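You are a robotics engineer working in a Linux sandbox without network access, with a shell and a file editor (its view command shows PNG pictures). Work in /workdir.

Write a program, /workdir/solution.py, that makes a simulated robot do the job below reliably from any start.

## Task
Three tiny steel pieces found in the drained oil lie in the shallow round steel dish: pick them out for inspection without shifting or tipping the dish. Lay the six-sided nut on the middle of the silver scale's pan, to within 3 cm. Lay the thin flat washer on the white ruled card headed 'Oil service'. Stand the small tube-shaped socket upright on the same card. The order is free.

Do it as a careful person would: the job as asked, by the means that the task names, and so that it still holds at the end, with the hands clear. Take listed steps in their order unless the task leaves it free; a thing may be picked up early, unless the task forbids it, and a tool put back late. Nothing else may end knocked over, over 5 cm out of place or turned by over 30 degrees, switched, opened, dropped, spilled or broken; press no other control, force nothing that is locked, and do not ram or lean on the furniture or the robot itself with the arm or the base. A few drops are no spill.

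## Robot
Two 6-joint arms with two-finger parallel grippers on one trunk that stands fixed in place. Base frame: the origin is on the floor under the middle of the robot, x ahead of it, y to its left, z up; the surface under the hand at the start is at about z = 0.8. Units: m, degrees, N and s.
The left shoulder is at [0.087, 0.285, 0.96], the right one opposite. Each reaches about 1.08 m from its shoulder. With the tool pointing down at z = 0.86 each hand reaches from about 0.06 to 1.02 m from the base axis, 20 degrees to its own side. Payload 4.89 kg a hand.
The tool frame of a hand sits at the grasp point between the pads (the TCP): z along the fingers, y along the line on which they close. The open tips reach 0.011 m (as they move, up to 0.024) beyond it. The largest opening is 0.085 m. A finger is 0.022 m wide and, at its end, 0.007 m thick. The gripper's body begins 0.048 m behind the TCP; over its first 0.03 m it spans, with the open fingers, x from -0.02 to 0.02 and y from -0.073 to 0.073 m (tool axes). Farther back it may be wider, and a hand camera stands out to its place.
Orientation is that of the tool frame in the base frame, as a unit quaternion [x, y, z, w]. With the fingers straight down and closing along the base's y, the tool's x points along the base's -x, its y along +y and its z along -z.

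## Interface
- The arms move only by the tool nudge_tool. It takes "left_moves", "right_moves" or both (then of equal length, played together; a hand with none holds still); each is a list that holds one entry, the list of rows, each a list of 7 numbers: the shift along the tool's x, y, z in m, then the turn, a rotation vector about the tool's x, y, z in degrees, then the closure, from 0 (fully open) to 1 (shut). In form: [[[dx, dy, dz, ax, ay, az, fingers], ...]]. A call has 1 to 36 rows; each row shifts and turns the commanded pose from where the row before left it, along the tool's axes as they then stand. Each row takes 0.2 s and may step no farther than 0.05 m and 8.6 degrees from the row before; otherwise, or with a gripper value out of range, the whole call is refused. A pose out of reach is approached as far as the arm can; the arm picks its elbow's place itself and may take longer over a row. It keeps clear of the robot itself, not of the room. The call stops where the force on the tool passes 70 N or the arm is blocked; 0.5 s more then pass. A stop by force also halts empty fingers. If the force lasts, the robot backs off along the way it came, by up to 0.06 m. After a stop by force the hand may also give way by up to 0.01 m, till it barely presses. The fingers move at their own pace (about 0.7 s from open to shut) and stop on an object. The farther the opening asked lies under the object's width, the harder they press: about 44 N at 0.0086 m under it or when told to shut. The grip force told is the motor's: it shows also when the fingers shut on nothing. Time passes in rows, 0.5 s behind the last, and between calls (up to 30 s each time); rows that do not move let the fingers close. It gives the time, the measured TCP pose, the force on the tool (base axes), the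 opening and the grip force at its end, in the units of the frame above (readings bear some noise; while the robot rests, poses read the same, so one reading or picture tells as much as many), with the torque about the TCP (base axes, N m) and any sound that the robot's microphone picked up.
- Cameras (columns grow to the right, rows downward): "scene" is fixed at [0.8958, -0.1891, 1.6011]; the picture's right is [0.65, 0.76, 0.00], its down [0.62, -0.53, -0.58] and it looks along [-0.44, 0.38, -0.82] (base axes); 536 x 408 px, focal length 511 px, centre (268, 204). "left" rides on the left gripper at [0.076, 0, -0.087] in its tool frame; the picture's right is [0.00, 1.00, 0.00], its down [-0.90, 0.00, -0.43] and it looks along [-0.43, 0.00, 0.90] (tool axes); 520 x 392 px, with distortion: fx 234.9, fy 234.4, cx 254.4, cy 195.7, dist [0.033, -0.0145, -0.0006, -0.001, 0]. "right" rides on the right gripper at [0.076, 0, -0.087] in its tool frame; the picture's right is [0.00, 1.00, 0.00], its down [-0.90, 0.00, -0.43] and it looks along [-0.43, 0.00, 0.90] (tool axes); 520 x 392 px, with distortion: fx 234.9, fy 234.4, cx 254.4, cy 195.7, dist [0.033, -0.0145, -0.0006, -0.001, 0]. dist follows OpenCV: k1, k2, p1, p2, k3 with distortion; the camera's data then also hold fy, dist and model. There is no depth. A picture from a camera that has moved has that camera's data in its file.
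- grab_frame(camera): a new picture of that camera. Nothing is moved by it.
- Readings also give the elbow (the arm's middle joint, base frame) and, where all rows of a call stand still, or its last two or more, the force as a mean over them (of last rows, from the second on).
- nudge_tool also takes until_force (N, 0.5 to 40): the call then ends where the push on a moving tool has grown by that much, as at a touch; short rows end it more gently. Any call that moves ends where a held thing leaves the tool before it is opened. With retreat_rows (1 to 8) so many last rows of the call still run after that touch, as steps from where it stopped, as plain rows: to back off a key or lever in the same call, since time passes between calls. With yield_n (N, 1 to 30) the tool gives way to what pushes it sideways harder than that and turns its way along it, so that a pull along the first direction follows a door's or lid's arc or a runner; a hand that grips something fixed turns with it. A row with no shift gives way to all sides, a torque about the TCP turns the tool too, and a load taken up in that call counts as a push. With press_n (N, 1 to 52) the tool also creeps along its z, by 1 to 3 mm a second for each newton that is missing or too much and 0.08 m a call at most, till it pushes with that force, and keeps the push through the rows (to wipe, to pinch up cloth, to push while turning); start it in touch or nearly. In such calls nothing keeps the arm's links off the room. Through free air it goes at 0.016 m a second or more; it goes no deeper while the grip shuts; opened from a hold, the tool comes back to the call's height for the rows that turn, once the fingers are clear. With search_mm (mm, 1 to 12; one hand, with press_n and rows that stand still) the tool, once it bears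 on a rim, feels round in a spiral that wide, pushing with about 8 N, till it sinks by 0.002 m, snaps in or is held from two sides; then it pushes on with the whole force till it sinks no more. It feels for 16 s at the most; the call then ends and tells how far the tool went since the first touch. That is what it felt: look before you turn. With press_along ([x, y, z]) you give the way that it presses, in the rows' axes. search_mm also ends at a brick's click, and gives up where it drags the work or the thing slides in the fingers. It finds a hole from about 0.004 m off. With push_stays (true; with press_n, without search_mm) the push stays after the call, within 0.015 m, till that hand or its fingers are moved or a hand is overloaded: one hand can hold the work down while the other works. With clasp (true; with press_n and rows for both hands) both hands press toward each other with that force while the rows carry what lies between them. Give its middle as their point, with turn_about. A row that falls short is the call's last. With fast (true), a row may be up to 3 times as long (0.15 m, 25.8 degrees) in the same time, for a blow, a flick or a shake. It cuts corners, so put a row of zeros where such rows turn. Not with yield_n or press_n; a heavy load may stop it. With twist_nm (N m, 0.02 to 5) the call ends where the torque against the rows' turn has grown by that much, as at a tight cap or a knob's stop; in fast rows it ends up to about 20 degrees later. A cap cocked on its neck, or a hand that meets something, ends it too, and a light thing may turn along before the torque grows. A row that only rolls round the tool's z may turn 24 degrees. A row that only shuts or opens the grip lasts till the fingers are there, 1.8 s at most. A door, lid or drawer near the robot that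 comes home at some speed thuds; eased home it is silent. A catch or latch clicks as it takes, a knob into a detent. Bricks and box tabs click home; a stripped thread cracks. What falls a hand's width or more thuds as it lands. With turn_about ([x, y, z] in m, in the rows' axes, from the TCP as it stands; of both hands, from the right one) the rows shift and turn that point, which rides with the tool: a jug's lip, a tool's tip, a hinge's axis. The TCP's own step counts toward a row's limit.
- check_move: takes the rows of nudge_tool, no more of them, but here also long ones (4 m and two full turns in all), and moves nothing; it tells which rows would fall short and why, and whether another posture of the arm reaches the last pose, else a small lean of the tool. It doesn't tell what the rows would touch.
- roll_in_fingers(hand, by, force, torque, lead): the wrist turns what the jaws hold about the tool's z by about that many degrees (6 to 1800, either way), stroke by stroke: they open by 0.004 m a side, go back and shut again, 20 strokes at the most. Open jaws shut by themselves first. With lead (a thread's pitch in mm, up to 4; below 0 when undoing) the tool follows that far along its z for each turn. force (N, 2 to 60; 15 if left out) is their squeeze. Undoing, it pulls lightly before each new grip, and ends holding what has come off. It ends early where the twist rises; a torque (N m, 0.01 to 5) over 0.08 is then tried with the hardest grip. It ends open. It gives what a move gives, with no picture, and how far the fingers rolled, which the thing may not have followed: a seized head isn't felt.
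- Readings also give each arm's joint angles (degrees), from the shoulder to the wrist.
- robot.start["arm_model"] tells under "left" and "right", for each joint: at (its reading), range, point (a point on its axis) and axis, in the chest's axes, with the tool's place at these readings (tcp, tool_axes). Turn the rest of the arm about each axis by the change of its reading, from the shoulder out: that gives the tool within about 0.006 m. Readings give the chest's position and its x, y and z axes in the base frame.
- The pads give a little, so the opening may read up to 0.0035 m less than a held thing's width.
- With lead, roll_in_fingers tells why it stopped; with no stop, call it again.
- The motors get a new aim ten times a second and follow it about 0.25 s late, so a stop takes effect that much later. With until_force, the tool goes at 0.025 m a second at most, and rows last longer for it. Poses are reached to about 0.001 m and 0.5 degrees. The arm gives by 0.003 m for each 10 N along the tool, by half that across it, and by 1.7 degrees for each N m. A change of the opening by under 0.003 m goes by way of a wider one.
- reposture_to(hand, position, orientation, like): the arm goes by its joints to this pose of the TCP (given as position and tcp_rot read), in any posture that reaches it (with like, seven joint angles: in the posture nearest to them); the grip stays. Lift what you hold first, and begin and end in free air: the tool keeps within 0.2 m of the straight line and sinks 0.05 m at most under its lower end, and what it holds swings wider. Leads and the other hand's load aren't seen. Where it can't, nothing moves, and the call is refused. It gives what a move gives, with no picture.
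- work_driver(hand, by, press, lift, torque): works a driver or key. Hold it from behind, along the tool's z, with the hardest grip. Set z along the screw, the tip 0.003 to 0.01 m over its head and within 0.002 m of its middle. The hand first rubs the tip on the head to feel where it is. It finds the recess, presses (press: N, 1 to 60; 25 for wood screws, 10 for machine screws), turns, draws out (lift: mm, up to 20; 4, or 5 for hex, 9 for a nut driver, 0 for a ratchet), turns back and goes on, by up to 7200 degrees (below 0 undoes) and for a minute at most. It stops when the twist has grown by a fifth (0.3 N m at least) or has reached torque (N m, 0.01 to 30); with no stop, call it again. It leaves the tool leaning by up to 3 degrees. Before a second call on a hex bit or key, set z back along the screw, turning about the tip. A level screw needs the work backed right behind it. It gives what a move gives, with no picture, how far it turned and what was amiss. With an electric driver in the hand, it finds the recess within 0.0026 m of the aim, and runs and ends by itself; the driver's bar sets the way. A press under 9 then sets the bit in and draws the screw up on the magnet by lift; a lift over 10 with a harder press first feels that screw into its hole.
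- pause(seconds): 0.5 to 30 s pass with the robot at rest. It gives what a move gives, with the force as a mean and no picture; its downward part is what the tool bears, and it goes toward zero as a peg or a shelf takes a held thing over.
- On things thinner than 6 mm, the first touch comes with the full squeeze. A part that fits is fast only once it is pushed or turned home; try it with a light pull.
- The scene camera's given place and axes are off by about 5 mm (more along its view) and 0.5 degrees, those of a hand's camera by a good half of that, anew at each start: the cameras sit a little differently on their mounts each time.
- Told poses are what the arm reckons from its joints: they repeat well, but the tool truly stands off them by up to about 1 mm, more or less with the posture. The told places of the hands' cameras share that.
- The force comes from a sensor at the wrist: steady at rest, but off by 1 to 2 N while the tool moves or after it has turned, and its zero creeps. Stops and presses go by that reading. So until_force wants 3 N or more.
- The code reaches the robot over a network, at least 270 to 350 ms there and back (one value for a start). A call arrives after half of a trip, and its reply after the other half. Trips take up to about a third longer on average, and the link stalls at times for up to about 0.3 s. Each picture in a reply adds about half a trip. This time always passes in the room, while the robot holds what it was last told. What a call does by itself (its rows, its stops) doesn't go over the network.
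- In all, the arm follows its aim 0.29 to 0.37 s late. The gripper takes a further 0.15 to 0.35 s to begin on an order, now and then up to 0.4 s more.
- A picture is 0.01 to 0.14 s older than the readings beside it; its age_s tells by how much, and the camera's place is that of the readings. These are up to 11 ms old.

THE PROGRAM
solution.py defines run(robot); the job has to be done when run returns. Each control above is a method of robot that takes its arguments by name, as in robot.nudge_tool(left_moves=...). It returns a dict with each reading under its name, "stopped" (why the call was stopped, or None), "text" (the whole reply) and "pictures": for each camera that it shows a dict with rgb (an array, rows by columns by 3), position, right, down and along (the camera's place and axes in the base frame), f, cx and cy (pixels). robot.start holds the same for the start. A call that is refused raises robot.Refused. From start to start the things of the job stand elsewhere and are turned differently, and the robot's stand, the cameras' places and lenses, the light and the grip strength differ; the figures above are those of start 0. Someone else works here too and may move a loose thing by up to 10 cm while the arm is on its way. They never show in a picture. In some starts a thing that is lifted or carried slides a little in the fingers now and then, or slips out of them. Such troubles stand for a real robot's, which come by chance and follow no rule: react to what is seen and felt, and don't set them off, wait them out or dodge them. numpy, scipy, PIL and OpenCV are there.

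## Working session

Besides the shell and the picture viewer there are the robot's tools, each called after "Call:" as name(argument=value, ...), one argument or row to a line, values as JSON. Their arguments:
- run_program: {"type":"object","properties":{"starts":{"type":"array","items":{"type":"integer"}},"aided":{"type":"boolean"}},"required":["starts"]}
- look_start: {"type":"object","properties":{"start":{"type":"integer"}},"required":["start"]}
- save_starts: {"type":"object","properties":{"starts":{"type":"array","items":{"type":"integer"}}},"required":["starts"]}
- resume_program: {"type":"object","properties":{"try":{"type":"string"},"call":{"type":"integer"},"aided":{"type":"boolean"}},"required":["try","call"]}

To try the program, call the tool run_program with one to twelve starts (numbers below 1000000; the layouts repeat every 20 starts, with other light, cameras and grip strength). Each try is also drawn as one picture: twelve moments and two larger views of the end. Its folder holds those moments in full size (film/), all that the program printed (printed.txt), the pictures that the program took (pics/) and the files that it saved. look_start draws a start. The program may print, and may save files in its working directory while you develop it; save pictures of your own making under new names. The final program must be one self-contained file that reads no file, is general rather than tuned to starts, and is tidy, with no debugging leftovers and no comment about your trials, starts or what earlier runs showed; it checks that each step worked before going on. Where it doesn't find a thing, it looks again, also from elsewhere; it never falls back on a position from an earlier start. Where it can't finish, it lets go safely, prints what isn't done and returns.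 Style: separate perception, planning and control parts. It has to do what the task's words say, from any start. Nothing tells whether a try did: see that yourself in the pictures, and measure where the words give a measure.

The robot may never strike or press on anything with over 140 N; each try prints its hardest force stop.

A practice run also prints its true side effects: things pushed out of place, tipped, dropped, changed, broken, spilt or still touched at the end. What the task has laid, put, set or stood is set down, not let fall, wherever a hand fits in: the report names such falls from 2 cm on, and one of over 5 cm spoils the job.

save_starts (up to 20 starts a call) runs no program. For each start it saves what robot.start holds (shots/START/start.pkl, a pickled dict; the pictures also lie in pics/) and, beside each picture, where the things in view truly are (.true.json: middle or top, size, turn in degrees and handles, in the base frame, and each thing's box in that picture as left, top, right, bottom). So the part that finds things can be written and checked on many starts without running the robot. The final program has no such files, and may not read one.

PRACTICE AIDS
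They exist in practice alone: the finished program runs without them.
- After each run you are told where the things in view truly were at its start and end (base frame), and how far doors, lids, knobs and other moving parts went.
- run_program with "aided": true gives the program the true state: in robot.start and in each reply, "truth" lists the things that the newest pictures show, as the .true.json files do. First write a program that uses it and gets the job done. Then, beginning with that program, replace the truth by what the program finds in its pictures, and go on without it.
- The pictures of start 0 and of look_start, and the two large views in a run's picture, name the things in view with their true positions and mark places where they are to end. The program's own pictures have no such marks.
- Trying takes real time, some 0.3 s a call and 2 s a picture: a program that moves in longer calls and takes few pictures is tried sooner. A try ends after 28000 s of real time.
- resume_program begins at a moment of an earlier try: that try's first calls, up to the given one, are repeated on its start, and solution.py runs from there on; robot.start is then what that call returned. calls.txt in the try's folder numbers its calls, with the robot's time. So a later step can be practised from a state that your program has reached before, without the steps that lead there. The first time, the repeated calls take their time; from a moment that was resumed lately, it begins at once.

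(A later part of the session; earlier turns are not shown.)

```bash
cd /workdir && cat src/a_facts.py src/b_perception.py
```

```text
"""Pick a nut, a washer and a socket out of a steel dish and lay them out for inspection.

The nut goes on the middle of the scale's pan; the washer and the upright socket go on the card.
Lengths are in metres, angles in degrees, and places in the robot's base frame.
"""
from dataclasses import dataclass, replace
from functools import cached_property, lru_cache, partial
from itertools import combinations, product

import cv2
import numpy as np
from scipy.optimize import least_squares
from scipy.spatial.transform import Rotation

# ======================================================================================
# The things and the hand
# ======================================================================================

TABLE_Z = 0.8
WORK_CENTRE, WORK_REACH = np.array([0.62, 0.12]), 0.5
UP = np.array([0.0, 0.0, 1.0])


@dataclass(frozen=True)
class Fixture:
    """A large thing whose outline, `height` over the table, is a rounded rectangle."""
    name: str
    half_size: tuple
    corner: float
    height: float
    symmetry: float


@dataclass(frozen=True)
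class Piece:
    """A small bored prism, round if it has no flats; the grip asks `squeeze` under its width."""
    name: str
    width: float
    height: float
    bore: float
    flats: int
    squeeze: float


DISH = Fixture("dish", (0.074, 0.074), 0.074, 0.041, 0)
CARD = Fixture("card", (0.0635, 0.038), 0.0, 0.002, 180)
SCALE = Fixture("scale", (0.110, 0.085), 0.020, 0.018, 180)
DISH_FLOOR_RADIUS, DISH_FLOOR_HEIGHT = 0.059, 0.014
PAN_MIDDLE = np.array([0.018, 0.0, 0.0])
TARE_BUTTON, TARE_RADIUS = np.array([-0.086, -0.055, 0.002]), 0.010

SOCKET = Piece("socket", 0.0166, 0.0280, 0.0084, 0, 0.0105)
NUT = Piece("nut", 0.0166, 0.0080, 0.0083, 6, 0.0076)
WASHER = Piece("washer", 0.0240, 0.0025, 0.0125, 0, 0.0050)
PIECES = (SOCKET, NUT, WASHER)
SOCKET_GROOVE = 0.010


def spin(yaw):
    return Rotation.from_euler("z", yaw, degrees=True)


def heading(angles):
    """Level unit vectors."""
    a = np.radians(angles)
    return np.stack([np.cos(a), np.sin(a), np.zeros_like(a)], axis=-1)


def unit(vector):
    return vector / np.linalg.norm(vector, axis=-1, keepdims=True)


def apart(a, b):
    """Distance as seen from above."""
    return np.linalg.norm(np.asarray(a)[..., :2] - np.asarray(b)[..., :2], axis=-1)


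def at_height(xy, z):
    xy = np.asarray(xy, float)[..., :2]
    return np.concatenate([xy, np.broadcast_to(z, xy.shape[:-1])[..., None]], axis=-1)


def disc(centre, reach, step):
    """The points of a square grid that lie within `reach` of `centre`."""
    line = np.arange(-int(reach / step), int(reach / step) + 1) * step
    offsets = np.stack(np.meshgrid(line, line), axis=-1).reshape(-1, 2)
    return np.asarray(centre)[:2] + offsets[np.linalg.norm(offsets, axis=1) <= reach + 1e-9]


@dataclass(frozen=True, eq=False)
class Sighting:
    """Where a thing was seen: the middle of a fixture's outline or of a piece's body."""
    thing: object
    centre: np.ndarray
    yaw: float
    score: float
    tipped: bool = False

    @property
    def rotation(self):
        """The thing's own axes; the top of a tipped piece points along `yaw`."""
        return Rotation.from_euler("yz", [90 * self.tipped, self.yaw], degrees=True)


def tip_reach(opening):
    """How far the fingertips stand beyond the TCP."""
    return float(np.interp(opening, [0, 0.016, 0.024, 0.038, 0.06, 0.085],
                           [0.0243, 0.0243, 0.024, 0.0228, 0.019, 0.011]))


def finger_boxes(opening):
    """One finger with its linkage: (half width, inner y, outer y, from, to behind the tip)."""
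    face = opening / 2
    return [(0.011, face, face + 0.0075, 0.0, 0.018),
            (0.0135, face, face + 0.016, 0.018, 0.029),
            (0.0135, face, face + 0.023, 0.029, 0.038),
            (0.020, face, face + 0.033, 0.038, 0.058),
            (0.020, face, 0.073, 0.058, 0.085)]


# ======================================================================================
# Perception
# ======================================================================================

FIXTURE_SCORE = {DISH: 0.48, CARD: 0.70, SCALE: 0.62}
UPRIGHT_SCORE = {SOCKET: 0.25, NUT: 0.22, WASHER: 0.32}
TIPPED_SCORE = {SOCKET: 0.205, NUT: 0.25}
GLANCE_SCORE = 0.17


def blur(image, sigma):
    return cv2.GaussianBlur(image, (0, 0), sigma)


class View:
    """A picture freed of lens distortion, with its camera's geometry.

    `mount` corrects the told camera pose by a shift and a turn (radians) in the camera's axes;
    `fingers` holds the corners of what hides part of the picture.
    """

    def __init__(self, picture, mount=np.zeros(6), fingers=()):
        self.lens = np.array([[picture["f"], 0, picture["cx"] - 0.5],
                              [0, picture.get("fy", picture["f"]), picture["cy"] - 0.5],
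                              [0, 0, 1]])
        self.rgb = np.asarray(picture["rgb"], np.float32)
        if "dist" in picture:
            maps = cv2.initUndistortRectifyMap(self.lens, np.asarray(picture["dist"], float), None,
                                               self.lens, self.rgb.shape[1::-1], cv2.CV_32FC1)
            self.rgb = cv2.remap(self.rgb, *maps, cv2.INTER_CUBIC,
                                 borderMode=cv2.BORDER_REPLICATE).clip(0, 255)
        self.told_eye = np.asarray(picture["position"], float)
        self.told_axes = np.array([picture["right"], picture["down"], picture["along"]], float)
        self.fingers = fingers
        self.set_mount(mount)

    def set_mount(self, mount):
        self.eye = self.told_eye + mount[:3] @ self.told_axes
        self.matrix = self.lens @ Rotation.from_rotvec(mount[3:]).as_matrix().T @ self.told_axes

    def project(self, points):
        scaled = ((points - self.eye) @ self.matrix.T).astype(np.float32)
        return scaled[..., :2] / np.maximum(scaled[..., 2:], 1e-3)

    def on_plane(self, pixels, z):
        rays = np.column_stack([pixels, np.ones(len(pixels))]) @ np.linalg.inv(self.matrix).T
        return self.eye + rays * (z - self.eye[2]) / rays[:, 2:]

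    def sample(self, image, points, outside=0.0):
        """The image's values at a two-dimensional array of points in the room."""
        return cv2.remap(image, self.project(points), None, cv2.INTER_LINEAR, borderValue=outside)

    @cached_property
    def visible(self):
        hidden = np.zeros(self.rgb.shape[:2], np.uint8)
        for corners in self.fingers:
            cv2.fillConvexPoly(hidden, cv2.convexHull(self.project(corners).astype(np.int32)), 1)
        return 1 - cv2.dilate(hidden, np.ones((5, 5), np.uint8)).astype(np.float32)

    @cached_property
    def mat(self):
        """1 on the blue mat, 0 on anything else and a half where the fingers hide it."""
        red, _, blue = cv2.split(blur(self.rgb, 1.0))
        blueness = (blue - red) / (blue + red + 6)
        levels = (blueness[self.visible > 0].clip(-0.1, 0.5) * 400 + 40).astype(np.uint8)
        split = (cv2.threshold(levels, 0, 1, cv2.THRESH_OTSU)[0] - 40) / 400
        return ((blueness - split) / 0.14).clip(-0.5, 0.5) * self.visible + 0.5

    @cached_property
    def edges(self):
        """Sharp edges as vectors at twice their gradient's angle, of length up to 1."""
        grey = np.sqrt(self.rgb.mean(axis=2) + 12) * 22
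        detail = blur(grey, 0.7) - blur(grey, 2.5)
        gx, gy = (cv2.Scharr(detail, cv2.CV_32F, *order) / 32 for order in ((1, 0), (0, 1)))
        energy = blur(gx * gx + gy * gy, 0.7)
        floor = 0.5 * blur(energy, 3.0) + 2 * float(np.median(energy)) + 0.1
        doubled = blur(np.dstack([gx * gx - gy * gy, 2 * gx * gy]), 0.7)
        return doubled * (self.visible / (energy + floor))[..., None]

    def edge_fits(self, centres, points, tangents):
        """For a wire model set at each centre: how well edges follow each bit, and its length."""
        matrix = self.matrix.T
        scaled = (((centres - self.eye) @ matrix).astype(np.float32)[:, None]
                  + (points @ matrix).astype(np.float32))
        pixels = scaled[..., :2] / np.maximum(scaled[..., 2:], 1e-3)
        along = (tangents @ matrix).astype(np.float32)
        du, dv = (along[:, i] - pixels[..., i] * along[:, 2] for i in (0, 1))
        edges = cv2.remap(self.edges, pixels, None, cv2.INTER_LINEAR)
        squared = du * du + dv * dv + 1e-6
        return (edges[..., 0] * (dv * dv - du * du) - edges[..., 1] * 2 * du * dv) / squared, squared ** 0.5

    def edge_support(self, centres, points, tangents):
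        fits, lengths = self.edge_fits(centres, points, tangents)
        return np.average(fits, axis=1, weights=lengths)


def ring(radius, spacing=0.0016, flats=0):
    """Points and outward normals round a circle, or round a polygon with that inner radius."""
    count = 6 * max(2, round(np.pi * radius / 3 / spacing))
    angles = (np.arange(count) + 0.5) * 360 / count
    facing = (angles // (360 / flats) + 0.5) * 360 / flats if flats else angles
    return heading(angles) * (radius / np.cos(np.radians(angles - facing)))[:, None], heading(facing)


@lru_cache(maxsize=None)
def fixture_outline(fixture, spacing):
    """Points and outward normals round a fixture, in its own axes."""
    if not fixture.symmetry:
        return ring(fixture.corner, spacing)
    points, normals = [], []
    for side in range(4):
        out, half = fixture.half_size[side % 2], fixture.half_size[1 - side % 2]
        half -= max(fixture.corner, 0.004)
        for along in np.linspace(-half, half, round(2 * half / spacing) + 1):
            points.append(out * heading(90 * side) + along * heading(90 * side + 90))
            normals.append(heading(90 * side))
    return np.array(points), np.array(normals)


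def piece_edges(piece, eye):
    """Points and tangents of the edges that show from the direction `eye`, in the piece's axes."""
    rim, normals = ring(piece.width / 2, flats=piece.flats)
    bore, bore_normals = ring(piece.bore / 2, spacing=0.0012)
    near_end = UP * np.copysign(piece.height / 2, eye[2])
    front = normals @ eye > 0.15
    end_shows = abs(eye[2]) > 0.35
    arcs = [(rim + near_end, normals, front | end_shows),
            (bore + near_end, bore_normals, np.full(len(bore), end_shows))]
    if piece is not WASHER:
        arcs.append((rim - near_end, normals, normals @ eye > 0.3))
    if piece is SOCKET:
        arcs.append((rim + UP * (SOCKET_GROOVE - piece.height / 2), normals, normals @ eye > 0.55))
    points = [p[shown] for p, _, shown in arcs]
    tangents = [np.cross(UP, n[shown]) for _, n, shown in arcs]
    if piece is NUT and end_shows:
        slots = heading(np.repeat(np.arange(30, 360, 60), 3))
        points.append(near_end + slots * np.tile([0.0056, 0.0065, 0.0074], 6)[:, None])
        tangents.append(slots)
    if piece is not WASHER and front.any():
        sideways = rim @ np.cross(UP, eye)
        line = np.arange(0.001 - piece.height / 2, piece.height / 2, 0.0016)[:, None] * UP
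        points += [rim[sideways.argmin()] + line, rim[sideways.argmax()] + line]
        tangents.append(np.tile(UP, (2 * len(line), 1)))
    return np.vstack(points), np.vstack(tangents)


def peaks(template, score, centres, yaws, count=1, spacing=0.0):
    """The best poses of a thing, at least `spacing` apart, among the given centres and yaws."""
    table = np.array([score(replace(template, yaw=yaw), centres) for yaw in yaws])
    best, found = table.max(axis=0), []
    while len(found) < count and best.max() > -np.inf:
        i = best.argmax()
        found.append(replace(template, centre=centres[i], score=float(best[i]),
                             yaw=float(yaws[table[:, i].argmax()])))
        best[apart(centres, centres[i]) <= spacing] = -np.inf
    return found


def outline_contrast(view, pose, centres, margin=0.009):
    """For each centre, how much more mat shows just outside a fixture's outline than within."""
    points, normals = map(pose.rotation.apply, fixture_outline(pose.thing, 0.016))
    inner = np.vstack([points - margin * normals, 0.5 * points[::3]])
    return (view.sample(view.mat, centres[:, None] + points + margin * normals, 0.5).mean(axis=1)
            - view.sample(view.mat, centres[:, None] + inner, 0.5).mean(axis=1))


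def outline_fit(view, pose, centres):
    points, normals = map(pose.rotation.apply, fixture_outline(pose.thing, 0.005))
    return (0.3 * outline_contrast(view, pose, centres)
            + 0.9 * view.edge_support(centres, points, np.cross(UP, normals)))


def find_fixture(fixture, view, near=WORK_CENTRE, reach=WORK_REACH, strictness=1.0):
    """Find a fixture by its outline against the mat; None if nothing fits it."""
    z = TABLE_Z + fixture.height

    def polish(pose):
        for span, step, turn in ((0.008, 0.001, 1.5), (0.0012, 0.0003, 0.3)):
            yaws = pose.yaw + turn * np.arange(-4, 5) if fixture.symmetry else [0.0]
            nearby = at_height(disc(pose.centre, span, step), z)
            pose, = peaks(pose, partial(outline_fit, view), nearby, yaws)
        return pose

    centres = at_height(disc(near, reach, 0.006), z)
    centres = centres[view.sample(view.mat, centres[:, None], 1.0)[:, 0] < 0.4]
    if not len(centres):
        return None
    rough = peaks(Sighting(fixture, centres[0], 0.0, 0.0), partial(outline_contrast, view), centres,
                  np.arange(0, max(fixture.symmetry, 1), 7.5), count=4, spacing=0.04)
    best = max(map(polish, rough), key=lambda pose: pose.score)
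    if best.score < strictness * FIXTURE_SCORE[fixture]:
        return None
    return facing_pan(best, view) if fixture is SCALE else best


def still_there(view, known):
    """Whether the picture shows a fixture where it was seen before."""
    nearby = at_height(disc(known.centre, 0.003, 0.001), known.centre[2])
    outline = known.centre + known.rotation.apply(fixture_outline(known.thing, 0.005)[0])
    in_view = view.sample(view.visible, outline[None]).mean()
    return outline_fit(view, known, nearby).max() >= in_view * FIXTURE_SCORE[known.thing]


def facing_pan(scale, view):
    """Of the scale's two possible headings, the one that puts the tare button where it shows."""
    points, normals = ring(TARE_RADIUS)

    def button_support(pose):
        button = pose.centre + pose.rotation.apply(TARE_BUTTON)
        centres = at_height(disc(button, 0.004, 0.001), button[2])
        return view.edge_support(centres, points, np.cross(UP, normals)).max()

    return max(scale, replace(scale, yaw=scale.yaw + 180), key=button_support)


def card_border(view, card):
    """The pixels where the white card ends, one for each point of its outline."""
    points, normals = map(card.rotation.apply, fixture_outline(CARD, 0.004))
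    steps = np.arange(-0.004, 0.004, 0.0001)
    lines = card.centre + points[:, None] + steps[:, None] * normals[:, None]
    fall = -np.gradient(view.sample(blur(view.rgb[..., 1], 0.7), lines), axis=1)
    weight = (fall - 0.5 * fall.max(axis=1, keepdims=True)).clip(1e-9)
    return view.project((lines * weight[..., None]).sum(axis=1) / weight.sum(axis=1)[:, None])


def calibrate(views, cards):
    """Find the hand camera's mount from several views of the card; also gives the misfit."""
    points, normals = fixture_outline(CARD, 0.004)
    first = cards[0]
    cards = [replace(card, yaw=first.yaw + (card.yaw - first.yaw + 90) % 180 - 90) for card in cards]
    borders = [card_border(view, card) for view, card in zip(views, cards)]
    noise, spread = 0.0002, np.array([0.004] * 3 + [0.007] * 3 + [0.0003])

    def misfit(values):
        mount, glow, (x, y, yaw) = values[:6], values[6], values[7:]
        errors = []
        for view, border in zip(views, borders):
            view.set_mount(mount)
            seen = spin(-yaw).apply(view.on_plane(border, first.centre[2]) - [x, y, 0])
            errors.append((((seen - points) * normals).sum(axis=1) - glow) / noise)
        return np.concatenate([np.arcsinh(errors).ravel(), values[:7] / spread])

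    start = np.concatenate([np.zeros(7), first.centre[:2], [first.yaw]])
    result = least_squares(misfit, start, x_scale="jac")
    by_view = np.abs(np.sinh(result.fun[:-7])).reshape(len(views), -1)
    return result.x[:6], noise * np.median(by_view, axis=1).max()


def resting_height(piece, tipped):
    return (piece.width if tipped else piece.height) / 2


def wire_model(view, pose, from_above=False):
    rotation = pose.rotation.as_matrix()
    eye = UP if from_above else unit(view.eye - pose.centre)
    return [part @ rotation.T for part in piece_edges(pose.thing, eye @ rotation)]


def piece_support(views, pose, centres, from_above=False):
    """For each centre, how well the pictures show the piece there."""
    return np.mean([view.edge_support(centres, *wire_model(view, pose, from_above))
                    for view in views], axis=0)


def conviction(views, pose):
    """A score that also asks for edges all round the piece, which print and seams lack."""
    fits = np.concatenate([view.edge_fits(pose.centre[None], *wire_model(view, pose))[0][0]
                           for view in views])
    stretches = np.convolve(fits, np.ones(4) / 4, "valid")
    return float(pose.score + np.percentile(stretches, 35)) / 2


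def refine_piece(views, pose, reach=0.002):
    """The best pose within `reach` of the given one."""
    turns = pose.tipped or pose.thing.flats
    for span, step, turn in ((reach, 0.0005, 8.5), (0.0006, 0.0002, 1.5)):
        yaws = pose.yaw + turn * np.arange(-3, 4) if turns else [0.0]
        nearby = at_height(disc(pose.centre, span, step), pose.centre[2])
        pose, = peaks(pose, partial(piece_support, views), nearby, yaws)
    return pose


def find_ends(views, pose):
    """Slide a lying socket along its length, either way round, till its ends and groove fit."""
    centres = pose.centre + np.arange(-0.012, 0.012, 0.0003)[:, None] * heading(pose.yaw)
    best, = peaks(pose, partial(piece_support, views), centres, [pose.yaw, pose.yaw + 180])
    return refine_piece(views, best, 0.001)


def piece_candidates(views, piece, near, reach, ground):
    """Likely poses of a piece, upright or tipped, on the surface given by `ground(xy)`."""
    spots, found = disc(near, reach, 0.001), []
    for tipped in (False, True) if piece in TIPPED_SCORE else (False,):
        centres = at_height(spots, ground(spots) + resting_height(piece, tipped))
        yaws = np.arange(0, 180 if tipped else 60 if piece.flats else 1, 15.0)
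        rough = peaks(Sighting(piece, centres[0], 0.0, 0.0, tipped),
                      partial(piece_support, views, from_above=True), centres, yaws,
                      count=6, spacing=0.005)
        found += [refine_piece(views, pose) for pose in rough]
    found = [find_ends(views, pose) if pose.tipped and piece is SOCKET else pose for pose in found]
    return [replace(pose, score=conviction(views, pose)) for pose in found]


def overlap(one, other):
    def spine(pose):
        half = max(pose.thing.height - pose.thing.width, 0) / 2
        return pose.centre + np.linspace(-half, half, 5)[:, None] * pose.rotation.apply(UP)

    least = 0.35 * (one.thing.width + other.thing.width)
    return apart(spine(one)[:, None], spine(other)).min() < least


def best_arrangement(candidates, strictness):
    """At most one pose for each piece, such that together they explain the pictures best."""
    def evidence(pose):
        least = (TIPPED_SCORE if pose.tipped else UPRIGHT_SCORE)[pose.thing]
        return (pose.score - strictness * least) * (pose.thing.width + pose.thing.height)

    choices = [[None] + [pose for pose in candidates if pose.thing is piece and evidence(pose) > 0]
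               for piece in PIECES]
    arrangements = [list(filter(None, choice)) for choice in product(*choices)]
    return max((poses for poses in arrangements
                if not any(overlap(*pair) for pair in combinations(poses, 2))),
               key=lambda poses: sum(map(evidence, poses)))


def specks(view, cluttered):
    """Places where something small lies alone on the mat, outside of `cluttered(xy)`."""
    line = np.arange(-WORK_REACH, WORK_REACH, 0.002)
    cells = WORK_CENTRE + np.stack(np.meshgrid(line, line), axis=-1)
    other = blur(1 - view.sample(view.mat, at_height(cells, TABLE_Z + 0.004), 1.0), 2.5)
    around = np.sort([np.roll(other, shift, axis=(0, 1)) for shift in
                      np.rint(11 * heading(np.arange(0, 360, 22.5))[:, :2]).astype(int)], axis=0)
    strength = (other - around[-4]) * ~cluttered(cells)
    tops = (strength == cv2.dilate(strength, np.ones((25, 25), np.uint8))) & (strength > 0.25)
    return list(cells[tops][np.argsort(-strength[tops])])
```

```bash
cd /workdir && cat src/c_planning.py
```

```text
# ======================================================================================
# Planning
# ======================================================================================

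ARM_BASE = np.array([0.06, 0.42])
CAMERA_OFFSET = np.array([0.076, 0.0, -0.087])
WRIST_BACK = 0.242
YAW_RANGE = (-150.0, 120.0)
TALL_Z = TABLE_Z + 0.17
APPROACH = 0.036
CELL = 0.005
AMPLE_GAP, LEAST_GAP = 0.007, -0.002


@dataclass(frozen=True, eq=False)
class Pose:
    """A pose of the hand; a positive pitch leans the wrist toward `yaw`, away from the camera."""
    position: np.ndarray
    yaw: float = 0.0
    pitch: float = 0.0

    @property
    def rotation(self):
        return Rotation.from_euler("yz", [180 + self.pitch, self.yaw], degrees=True)

    def raised(self, by):
        return replace(self, position=self.position + by * UP)

    def withdrawn(self, height):
        """Drawn back along the fingers till it is `height` higher."""
        tool = self.rotation.apply(UP)
        return replace(self, position=self.position + tool * height / tool[2])

    def tip_depth(self, opening):
        """How far the fingertips' lowest corner lies under the TCP."""
        lean = np.radians(abs(self.pitch))
        return tip_reach(opening) * np.cos(lean) + 0.011 * np.sin(lean)


@dataclass(frozen=True, eq=False)
class Contact:
    """The hand round a piece that rests on a surface, about to grip it or to let it go.

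    `span` is the piece's width between the pads; `turn` is the change of pitch that rights it.
    """
    seen: Sighting
    pose: Pose
    span: float
    turn: float = 0.0
    penalty: float = 0.0
    play: float = 0.0

    @property
    def piece(self):
        return self.seen.thing

    @property
    def opening(self):
        return self.span + self.play


class Bench:
    """What is known of the table: the fixtures, the loose pieces and where the mat is bare."""

    def __init__(self):
        self.fixtures, self.pieces, self.empty_grips = {}, {}, []
        line = np.arange(-0.7, 0.7, CELL)
        self.cells = WORK_CENTRE + np.stack(np.meshgrid(line, line, indexing="ij"), axis=-1)
        self.bare = np.zeros(self.cells.shape[:2], bool)
        self.table = np.ones(self.bare.shape, np.uint8)
        self.tall_distance = np.zeros(self.bare.shape)

    def beyond(self, fixture, xy):
        """How far points lie outside a fixture's outline; below zero within it."""
        seen = self.fixtures.get(fixture)
        if seen is None:
            return np.full(np.shape(xy)[:-1], np.inf)
        own = (np.asarray(xy)[..., :2] - seen.centre[:2]) @ spin(seen.yaw).as_matrix()[:2, :2]
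        over = np.abs(own) - fixture.half_size + fixture.corner
        return np.linalg.norm(over.clip(0), axis=-1) + over.max(axis=-1).clip(None, 0) - fixture.corner

    def covered(self, xy, margin=0.004):
        return np.min([self.beyond(fixture, xy) for fixture in (DISH, CARD, SCALE)], axis=0) < margin

    def cluttered(self, xy):
        """Where something other than a lost piece explains that no mat shows."""
        return (self.covered(xy) | (self.lookup(self.tall_distance, xy) < 0.015)
                | (self.lookup(self.table, xy) == 0))

    def ground(self, xy):
        """The height of the surface that a piece would rest on."""
        return TABLE_Z + np.select(
            [self.beyond(DISH, xy) < DISH_FLOOR_RADIUS - DISH.corner,
             self.beyond(SCALE, xy) < 0, self.beyond(CARD, xy) < 0],
            [DISH_FLOOR_HEIGHT, SCALE.height, CARD.height])

    def add_overview(self, view):
        """Note where the mat is bare; any other large patch of the table counts as a tall thing."""
        self.bare |= view.sample(view.mat, at_height(self.cells, TABLE_Z)) > 0.7
        low = (self.bare | self.covered(self.cells, 0.03)).astype(np.uint8)
        low = cv2.morphologyEx(low, cv2.MORPH_OPEN, np.ones((3, 3), np.uint8))
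        low = cv2.morphologyEx(low, cv2.MORPH_CLOSE, np.ones((9, 9), np.uint8))
        outlines = cv2.findContours(low, cv2.RETR_EXTERNAL, cv2.CHAIN_APPROX_SIMPLE)[0]
        if outlines:
            hull = cv2.convexHull(max(outlines, key=cv2.contourArea))
            self.table = cv2.fillConvexPoly(np.zeros_like(low), hull, 1)
            tall = cv2.morphologyEx(self.table & (1 - low), cv2.MORPH_OPEN, np.ones((7, 7), np.uint8))
            self.tall_distance = CELL * cv2.distanceTransform(1 - tall, cv2.DIST_L2, 5)

    def lookup(self, grid, points):
        index = np.rint((points[..., :2] - self.cells[0, 0]) / CELL).astype(int)
        index = index.clip(0, len(grid) - 1)
        return grid[index[..., 0], index[..., 1]]

    def skyline(self, xy, radius):
        """The height that the fingertips must pass over to clear all within `radius`."""
        tops = [np.where(self.lookup(self.tall_distance, xy) < radius + 0.05, TALL_Z, TABLE_Z + 0.01)]
        tops += [np.where(self.beyond(fixture, xy) < radius, TABLE_Z + fixture.height + 0.002, 0)
                 for fixture in self.fixtures]
        tops += [np.where(apart(xy, seen.centre) < radius + 0.017, seen.centre[2] + 0.015, 0)
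                 for seen in self.pieces.values()]
        return np.max(tops, axis=0)

    def off_wall(self, points):
        """How far points lie from the dish's wall; below zero on its inner side."""
        dish = self.fixtures[DISH]
        foot = np.array([DISH_FLOOR_RADIUS + 0.003, TABLE_Z + DISH_FLOOR_HEIGHT])
        wall = np.array([DISH.corner - 0.001, dish.centre[2]]) - foot
        section = np.column_stack([apart(points, dish.centre), points[:, 2]]) - foot
        share = (section @ wall / (wall @ wall)).clip(-0.5, 1)
        return np.copysign(np.linalg.norm(section - share[:, None] * wall, axis=1),
                           section @ [wall[1], -wall[0]])

    def in_sight(self, eye, point):
        return np.abs(self.off_wall(np.linspace(eye, point, 80))).min() > 0.005

    def gap(self, points, seen):
        """The least distance from the points to all that rises round a piece."""
        floor = surface_under(seen)
        off_wall = self.off_wall(points) * np.sign(self.off_wall(seen.centre[None]))
        through = (off_wall > -0.01) & (points[:, 2] < TABLE_Z + DISH.height)
        gaps = [np.where(through, off_wall, np.abs(off_wall)) - 0.0025]
        beside = (self.beyond(SCALE, points) if floor < TABLE_Z + SCALE.height - 0.002
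                  else apart(points, self.on_scale(TARE_BUTTON)) - TARE_RADIUS)
        gaps.append(np.maximum(beside, points[:, 2] - TABLE_Z - SCALE.height - 0.004))
        if seen.thing is WASHER and floor < TABLE_Z + CARD.height / 2:
            gaps.append(np.maximum(self.beyond(CARD, points), points[:, 2] - floor).clip(0))
        for piece, other in self.pieces.items():
            if piece is not seen.thing:
                own = other.rotation.inv().apply(points - other.centre)
                gap = np.maximum(np.hypot(own[:, 0], own[:, 1]) - piece.width / 2 - 0.001,
                                 np.abs(own[:, 2]) - piece.height / 2)
                gaps.append(gap.clip(0) if piece is WASHER else gap)
        return float(np.min(gaps))

    def on_scale(self, offset):
        scale = self.fixtures[SCALE]
        return scale.centre + scale.rotation.apply(offset)

    def plausible(self, seen):
        """False for the tare button, for another piece, and where grips have met nothing."""
        misses = sum(old.thing is seen.thing and apart(old.centre, seen.centre) < 0.003
                     for old in self.empty_grips)
        return (misses < 2 and apart(seen.centre, self.on_scale(TARE_BUTTON)) > TARE_RADIUS
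                and not any(overlap(seen, other) for other in self.pieces.values()))

    def in_place(self, piece):
        seen = self.pieces.get(piece)
        if seen is None or seen.tipped:
            return False
        if piece is NUT:
            return apart(seen.centre, self.on_scale(PAN_MIDDLE)) < 0.018
        return self.beyond(CARD, seen.centre) < -piece.width / 2 - 0.002


def destination(piece):
    return SCALE if piece is NUT else CARD


def surface_under(seen):
    return seen.centre[2] - resting_height(seen.thing, seen.tipped)


def arm_reach(z):
    """How far from the arm's base the upright hand gets at this height."""
    return 0.1 + np.sqrt(0.805 ** 2 - (z - 0.72) ** 2)


def box_points(low, high, spacing):
    lines = [np.linspace(a, b, 2 + int(abs(b - a) / spacing)) for a, b in zip(low, high)]
    return np.array(list(product(*lines)))


@lru_cache(maxsize=None)
def hand_points(opening, span):
    """Points of the closing fingers, and of the hand's body and camera, in the tool's axes."""
    tip = tip_reach(opening)
    boxes = finger_boxes(opening) + finger_boxes(span)[:1]
    finger = np.vstack([box_points((-half, inner, tip - near), (half, outer, tip - far),
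                                   0.004 + near / 4) for half, inner, outer, near, far in boxes])
    body = [ring(0.045, 0.02)[0] - back * UP for back in np.arange(0.075, 0.2, 0.02)]
    camera = box_points((0.05, -0.026, -0.12), (0.105, 0.026, -0.072), 0.015)
    return np.vstack([finger, finger * [1, -1, 1]]), np.vstack(body + [camera])


def wrist_points(pose):
    """Points on the undersides of the arm's three wrist joints."""
    tool = pose.rotation.apply(UP)
    last = pose.position - WRIST_BACK * tool
    reach = last[:2] - ARM_BASE
    bearing = np.arctan2(reach[1], reach[0]) + np.arcsin(min(0.134 / np.linalg.norm(reach), 1))
    leftward = heading(np.degrees(bearing) + 90)
    middle = last - 0.1 * unit(np.cross(tool, leftward))
    underside = ring(0.06, 0.03)[0] - 0.06 * UP
    return np.vstack([joint + underside for joint in (last, middle, middle + 0.127 * leftward)])


def merit(bench, contact):
    """How good a contact is, chiefly by the room round the hand; -inf if there is none."""
    pose = contact.pose
    fingers, body = (pose.position + pose.rotation.apply(points)
                     for points in hand_points(contact.opening, contact.span))
    wrist = np.vstack([wrist_points(pose), wrist_points(pose.withdrawn(APPROACH))])
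    points = np.vstack([fingers, body, wrist])
    gap = min(bench.gap(points, contact.seen), wrist[:, 2].min() - TABLE_Z - 0.06,
              body[:, 2].min() - surface_under(contact.seen) - 0.005)
    stretch = apart(pose.withdrawn(APPROACH).position - pose.rotation.apply(WRIST_BACK * UP), ARM_BASE)
    if gap < LEAST_GAP or apart(wrist, ARM_BASE).min() < 0.1 or stretch > arm_reach(TABLE_Z + 0.12):
        return -np.inf
    near_tall = (points[:, 2] < TALL_Z) & (bench.lookup(bench.tall_distance, points) < 0.02)
    off_table = 1 - bench.lookup(bench.table, wrist).mean() if pose.pitch else 0.0
    return (min(gap, AMPLE_GAP) + 1.5 * min(gap, 0) - contact.penalty - 0.01 * off_table
            - 0.03 * near_tall.any() - 0.1 * near_tall.mean())


def ranked(bench, contacts):
    """The contacts for which there is room, the best first."""
    merits = np.array([merit(bench, contact) for contact in contacts])
    return [contacts[i] for i in np.argsort(-merits) if merits[i] > -np.inf]


def usable_yaws(yaws):
    yaws = (np.asarray(yaws, float) + 180) % 360 - 180
    return yaws[(yaws >= YAW_RANGE[0]) & (yaws <= YAW_RANGE[1])]


def grasp_attitudes(seen):
    """Ways to hold a piece; the hand leans toward the top of a tipped one to right it."""
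    piece = seen.thing
    corners = piece.width / np.cos(np.pi / piece.flats) if piece.flats else piece.width
    if seen.tipped:
        for top, pitch in product((0, 180) if piece.flats else (0,), (-40, -32, 50, 58)):
            for yaw in usable_yaws([seen.yaw + top + 180 * (pitch < 0)]):
                yield Contact(seen, Pose(seen.centre, yaw, pitch), corners, -np.copysign(90, pitch))
        ways = [((0, 180), corners, 0.012), ((90, 270), piece.height, 0.014)]
    elif piece.flats:
        ways = [(range(0, 360, 60), piece.width, 0.0), (range(0, 360, 15), corners, 0.004)]
    else:
        ways = [(range(0, 360, 10), piece.width, 0.0)]
    for (turns, span, penalty), pitch in product(ways, (0, -15, 15, -30, 30, 45)):
        for yaw in usable_yaws(seen.yaw + np.array(turns)):
            yield Contact(seen, Pose(seen.centre, yaw, pitch), span,
                          penalty=penalty + 0.004 * bool(pitch) + 1e-4 * abs(pitch))


def grasp_shifts(grasp):
    """(shift, penalty) for the TCP along its heading, such that the pads cover the piece."""
    lean = np.radians(abs(grasp.pose.pitch))
    if not lean:
        shifts = 0.001 * np.array([0, -4, 4, -6, 6, -8, 8, -9.5, 9.5])
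        return list(zip(shifts, 0.4 * np.abs(shifts) + 60 * shifts ** 2))
    middle = resting_height(grasp.piece, grasp.seen.tipped)
    corner = tip_reach(grasp.span) * np.sin(lean) - 0.011 * np.cos(lean)
    past_corner = (max(0.022 * np.cos(lean) - 0.010, 0.006) if grasp.turn
                   else min(middle / 2 / np.tan(lean), 0.011 - middle * np.tan(lean)))
    return [(np.sign(grasp.pose.pitch) * (corner + past_corner), 0.0)]


def plan_grasp(bench, seen, failed=()):
    """The best way, unlike those that failed, to set the open fingers down round a piece."""
    contacts = []
    for grasp in grasp_attitudes(seen):
        yaw, pitch = grasp.pose.yaw, grasp.pose.pitch
        repeats = sum(apart(old.seen.centre, seen.centre) < 0.01 and abs(old.pose.yaw - yaw) < 25
                      and abs(old.pose.pitch - pitch) < 20 for old in failed)
        for (shift, cost), play in product(grasp_shifts(grasp), (0.011, 0.007, 0.005)):
            pose = Pose(at_height(seen.centre + shift * heading(yaw), surface_under(seen)), yaw, pitch)
            penalty = cost + 0.4 * (0.011 - play) + 0.006 * repeats + 1e-5 * abs(yaw)
            contacts.append(replace(grasp, pose=pose.raised(pose.tip_depth(grasp.span + play)),
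                                    play=play, penalty=grasp.penalty + penalty))
    return next(iter(ranked(bench, contacts)), None)


def goal_spots(bench, piece):
    """(spot, penalty) for a piece; the socket likes the half of the card farther from the dish."""
    if piece is NUT:
        return [(bench.on_scale(PAN_MIDDLE), 0.0)]
    card = bench.fixtures[CARD]
    away = heading(card.yaw)
    away *= np.copysign(1, away @ (card.centre - bench.fixtures[DISH].centre))
    liked = 0.022 if piece is SOCKET else -0.022
    spots = [(card.centre + along * away, 0.05 * abs(along - liked))
             for along in (-0.04, -0.022, 0.0, 0.022, 0.04)]
    others = [seen for other, seen in bench.pieces.items() if other is not piece]
    return [(spot, penalty) for spot, penalty in spots
            if all(apart(spot, seen.centre) > 0.032 for seen in others)]


def release_at(grasp, spot, yaw, penalty):
    """The contact that leaves a gripped piece on a spot, with the hand turned to `yaw`."""
    seen, held_at = grasp.seen, grasp.pose
    tipped = seen.tipped and not grasp.turn
    resting = Sighting(grasp.piece, spot + resting_height(grasp.piece, tipped) * UP,
                       yaw + (30 if grasp.turn else seen.yaw - held_at.yaw), 0.0, tipped)
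    in_hand = held_at.rotation.inv().apply(seen.centre - held_at.position) * [1, 0, 1]
    pose = Pose(spot, yaw, held_at.pitch + grasp.turn)
    position = resting.centre - pose.rotation.apply(in_hand)
    position[2] = max(position[2], spot[2] + pose.tip_depth(grasp.span))
    return replace(grasp, seen=resting, pose=replace(pose, position=position), penalty=penalty)


def plan_release(bench, grasp):
    """The best way to set a gripped piece on its goal: upright, or else ready to be righted."""
    def will_do(release):
        following = release.seen.tipped and plan_grasp(bench, release.seen)
        return not release.seen.tipped or (following and following.turn)

    contacts = [release_at(grasp, spot, yaw, penalty + 1e-5 * abs(yaw)) for (spot, penalty), yaw
                in product(goal_spots(bench, grasp.piece), usable_yaws(np.arange(0, 360, 10)))]
    return next(filter(will_do, ranked(bench, contacts)), None)


def plan_route(bench, start, end, hang):
    """Waypoints that rise, pass low over all in the way with `hang` to spare, and sink."""
    shares = np.linspace(0, 1, 2 + int(apart(start.position, end.position) / 0.01))
    places = start.position + shares[:, None] * (end.position - start.position)
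    leaning = max(abs(start.pitch), abs(end.pitch)) > 5
    needed = bench.skyline(places, 0.04) + tip_reach(0) + hang + 0.006
    if leaning:
        needed[:] = max(needed.max(), TABLE_Z + 0.12)
    slopes = (needed - 0.8 * apart(places[:, None], places)).max(axis=1)
    route = [Pose(at_height(place, max(z, place[2])), start.yaw + share * (end.yaw - start.yaw))
             for place, z, share in zip(places, slopes, shares)]
    return [replace(route[0], pitch=start.pitch), *route, replace(route[-1], pitch=end.pitch), end]


def viewpoint(bench, target, height, yaw, lean, aside=0.0):
    """An upright pose from which the camera sees `target` at `lean` degrees off the vertical."""
    for z in (TABLE_Z + height, max(TABLE_Z + height, TALL_Z + 0.03)):
        back = (z - CAMERA_OFFSET[2] - TABLE_Z) * np.tan(np.radians(lean))
        camera = at_height(target, z) - back * heading(yaw) + aside * heading(yaw + 90)
        position = camera + CAMERA_OFFSET[0] * heading(yaw)
        excess = max(apart(position, ARM_BASE) - arm_reach(z), 0)
        position[:2] -= excess * unit(position[:2] - ARM_BASE)
        if all(bench.lookup(bench.tall_distance, np.array([camera, position])) > [0.05, 0.09]):
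            break
    return Pose(position, yaw)


def viewing_yaw(bench, spot):
    """The heading for a close look: toward the dish where its rim would hide the spot."""
    if not -0.01 < bench.beyond(DISH, spot) < 0.03:
        return 0.0
    x, y = bench.fixtures[DISH].centre[:2] - spot[:2]
    return float(np.clip(np.degrees(np.arctan2(y, x)), -75, 45))


def resting_pose(bench, pose):
    """The nearest pose that has the fingertips on open, bare mat."""
    spots = disc(pose.position, 0.3, 0.02)
    around = spots[:, None] + ring(0.05, 0.03)[0][:, :2]
    is_open = (bench.lookup(bench.bare, around).mean(axis=1) > 0.8) & (
        bench.skyline(spots, 0.06) < TABLE_Z + 0.011)
    spot = spots[np.argmin(apart(spots, pose.position) + ~is_open)]
    return replace(pose, position=at_height(spot, TABLE_Z + pose.tip_depth(0)))


def sweep_spots():
    """Places whose overviews together take in the whole work area."""
    return [WORK_CENTRE + shift for shift in
            ((0, 0), (-0.13, 0.2), (-0.13, -0.2), (0.15, -0.2), (0.15, 0.2))]


def fixture_spots(bench):
    """Places whose close looks take in the fixtures and what the dish's rim hides."""
    own = {DISH: [(0, 0, 0), *(0.08 * heading(np.arange(0, 360, 60)))],
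           CARD: [(-0.025, 0, 0), (0.025, 0, 0)],
           SCALE: list(product((-0.072, 0, 0.072), (-0.042, 0.042), (0,)))}
    return [spot for fixture, seen in bench.fixtures.items()
            for spot in seen.centre + seen.rotation.apply(own[fixture])]
```

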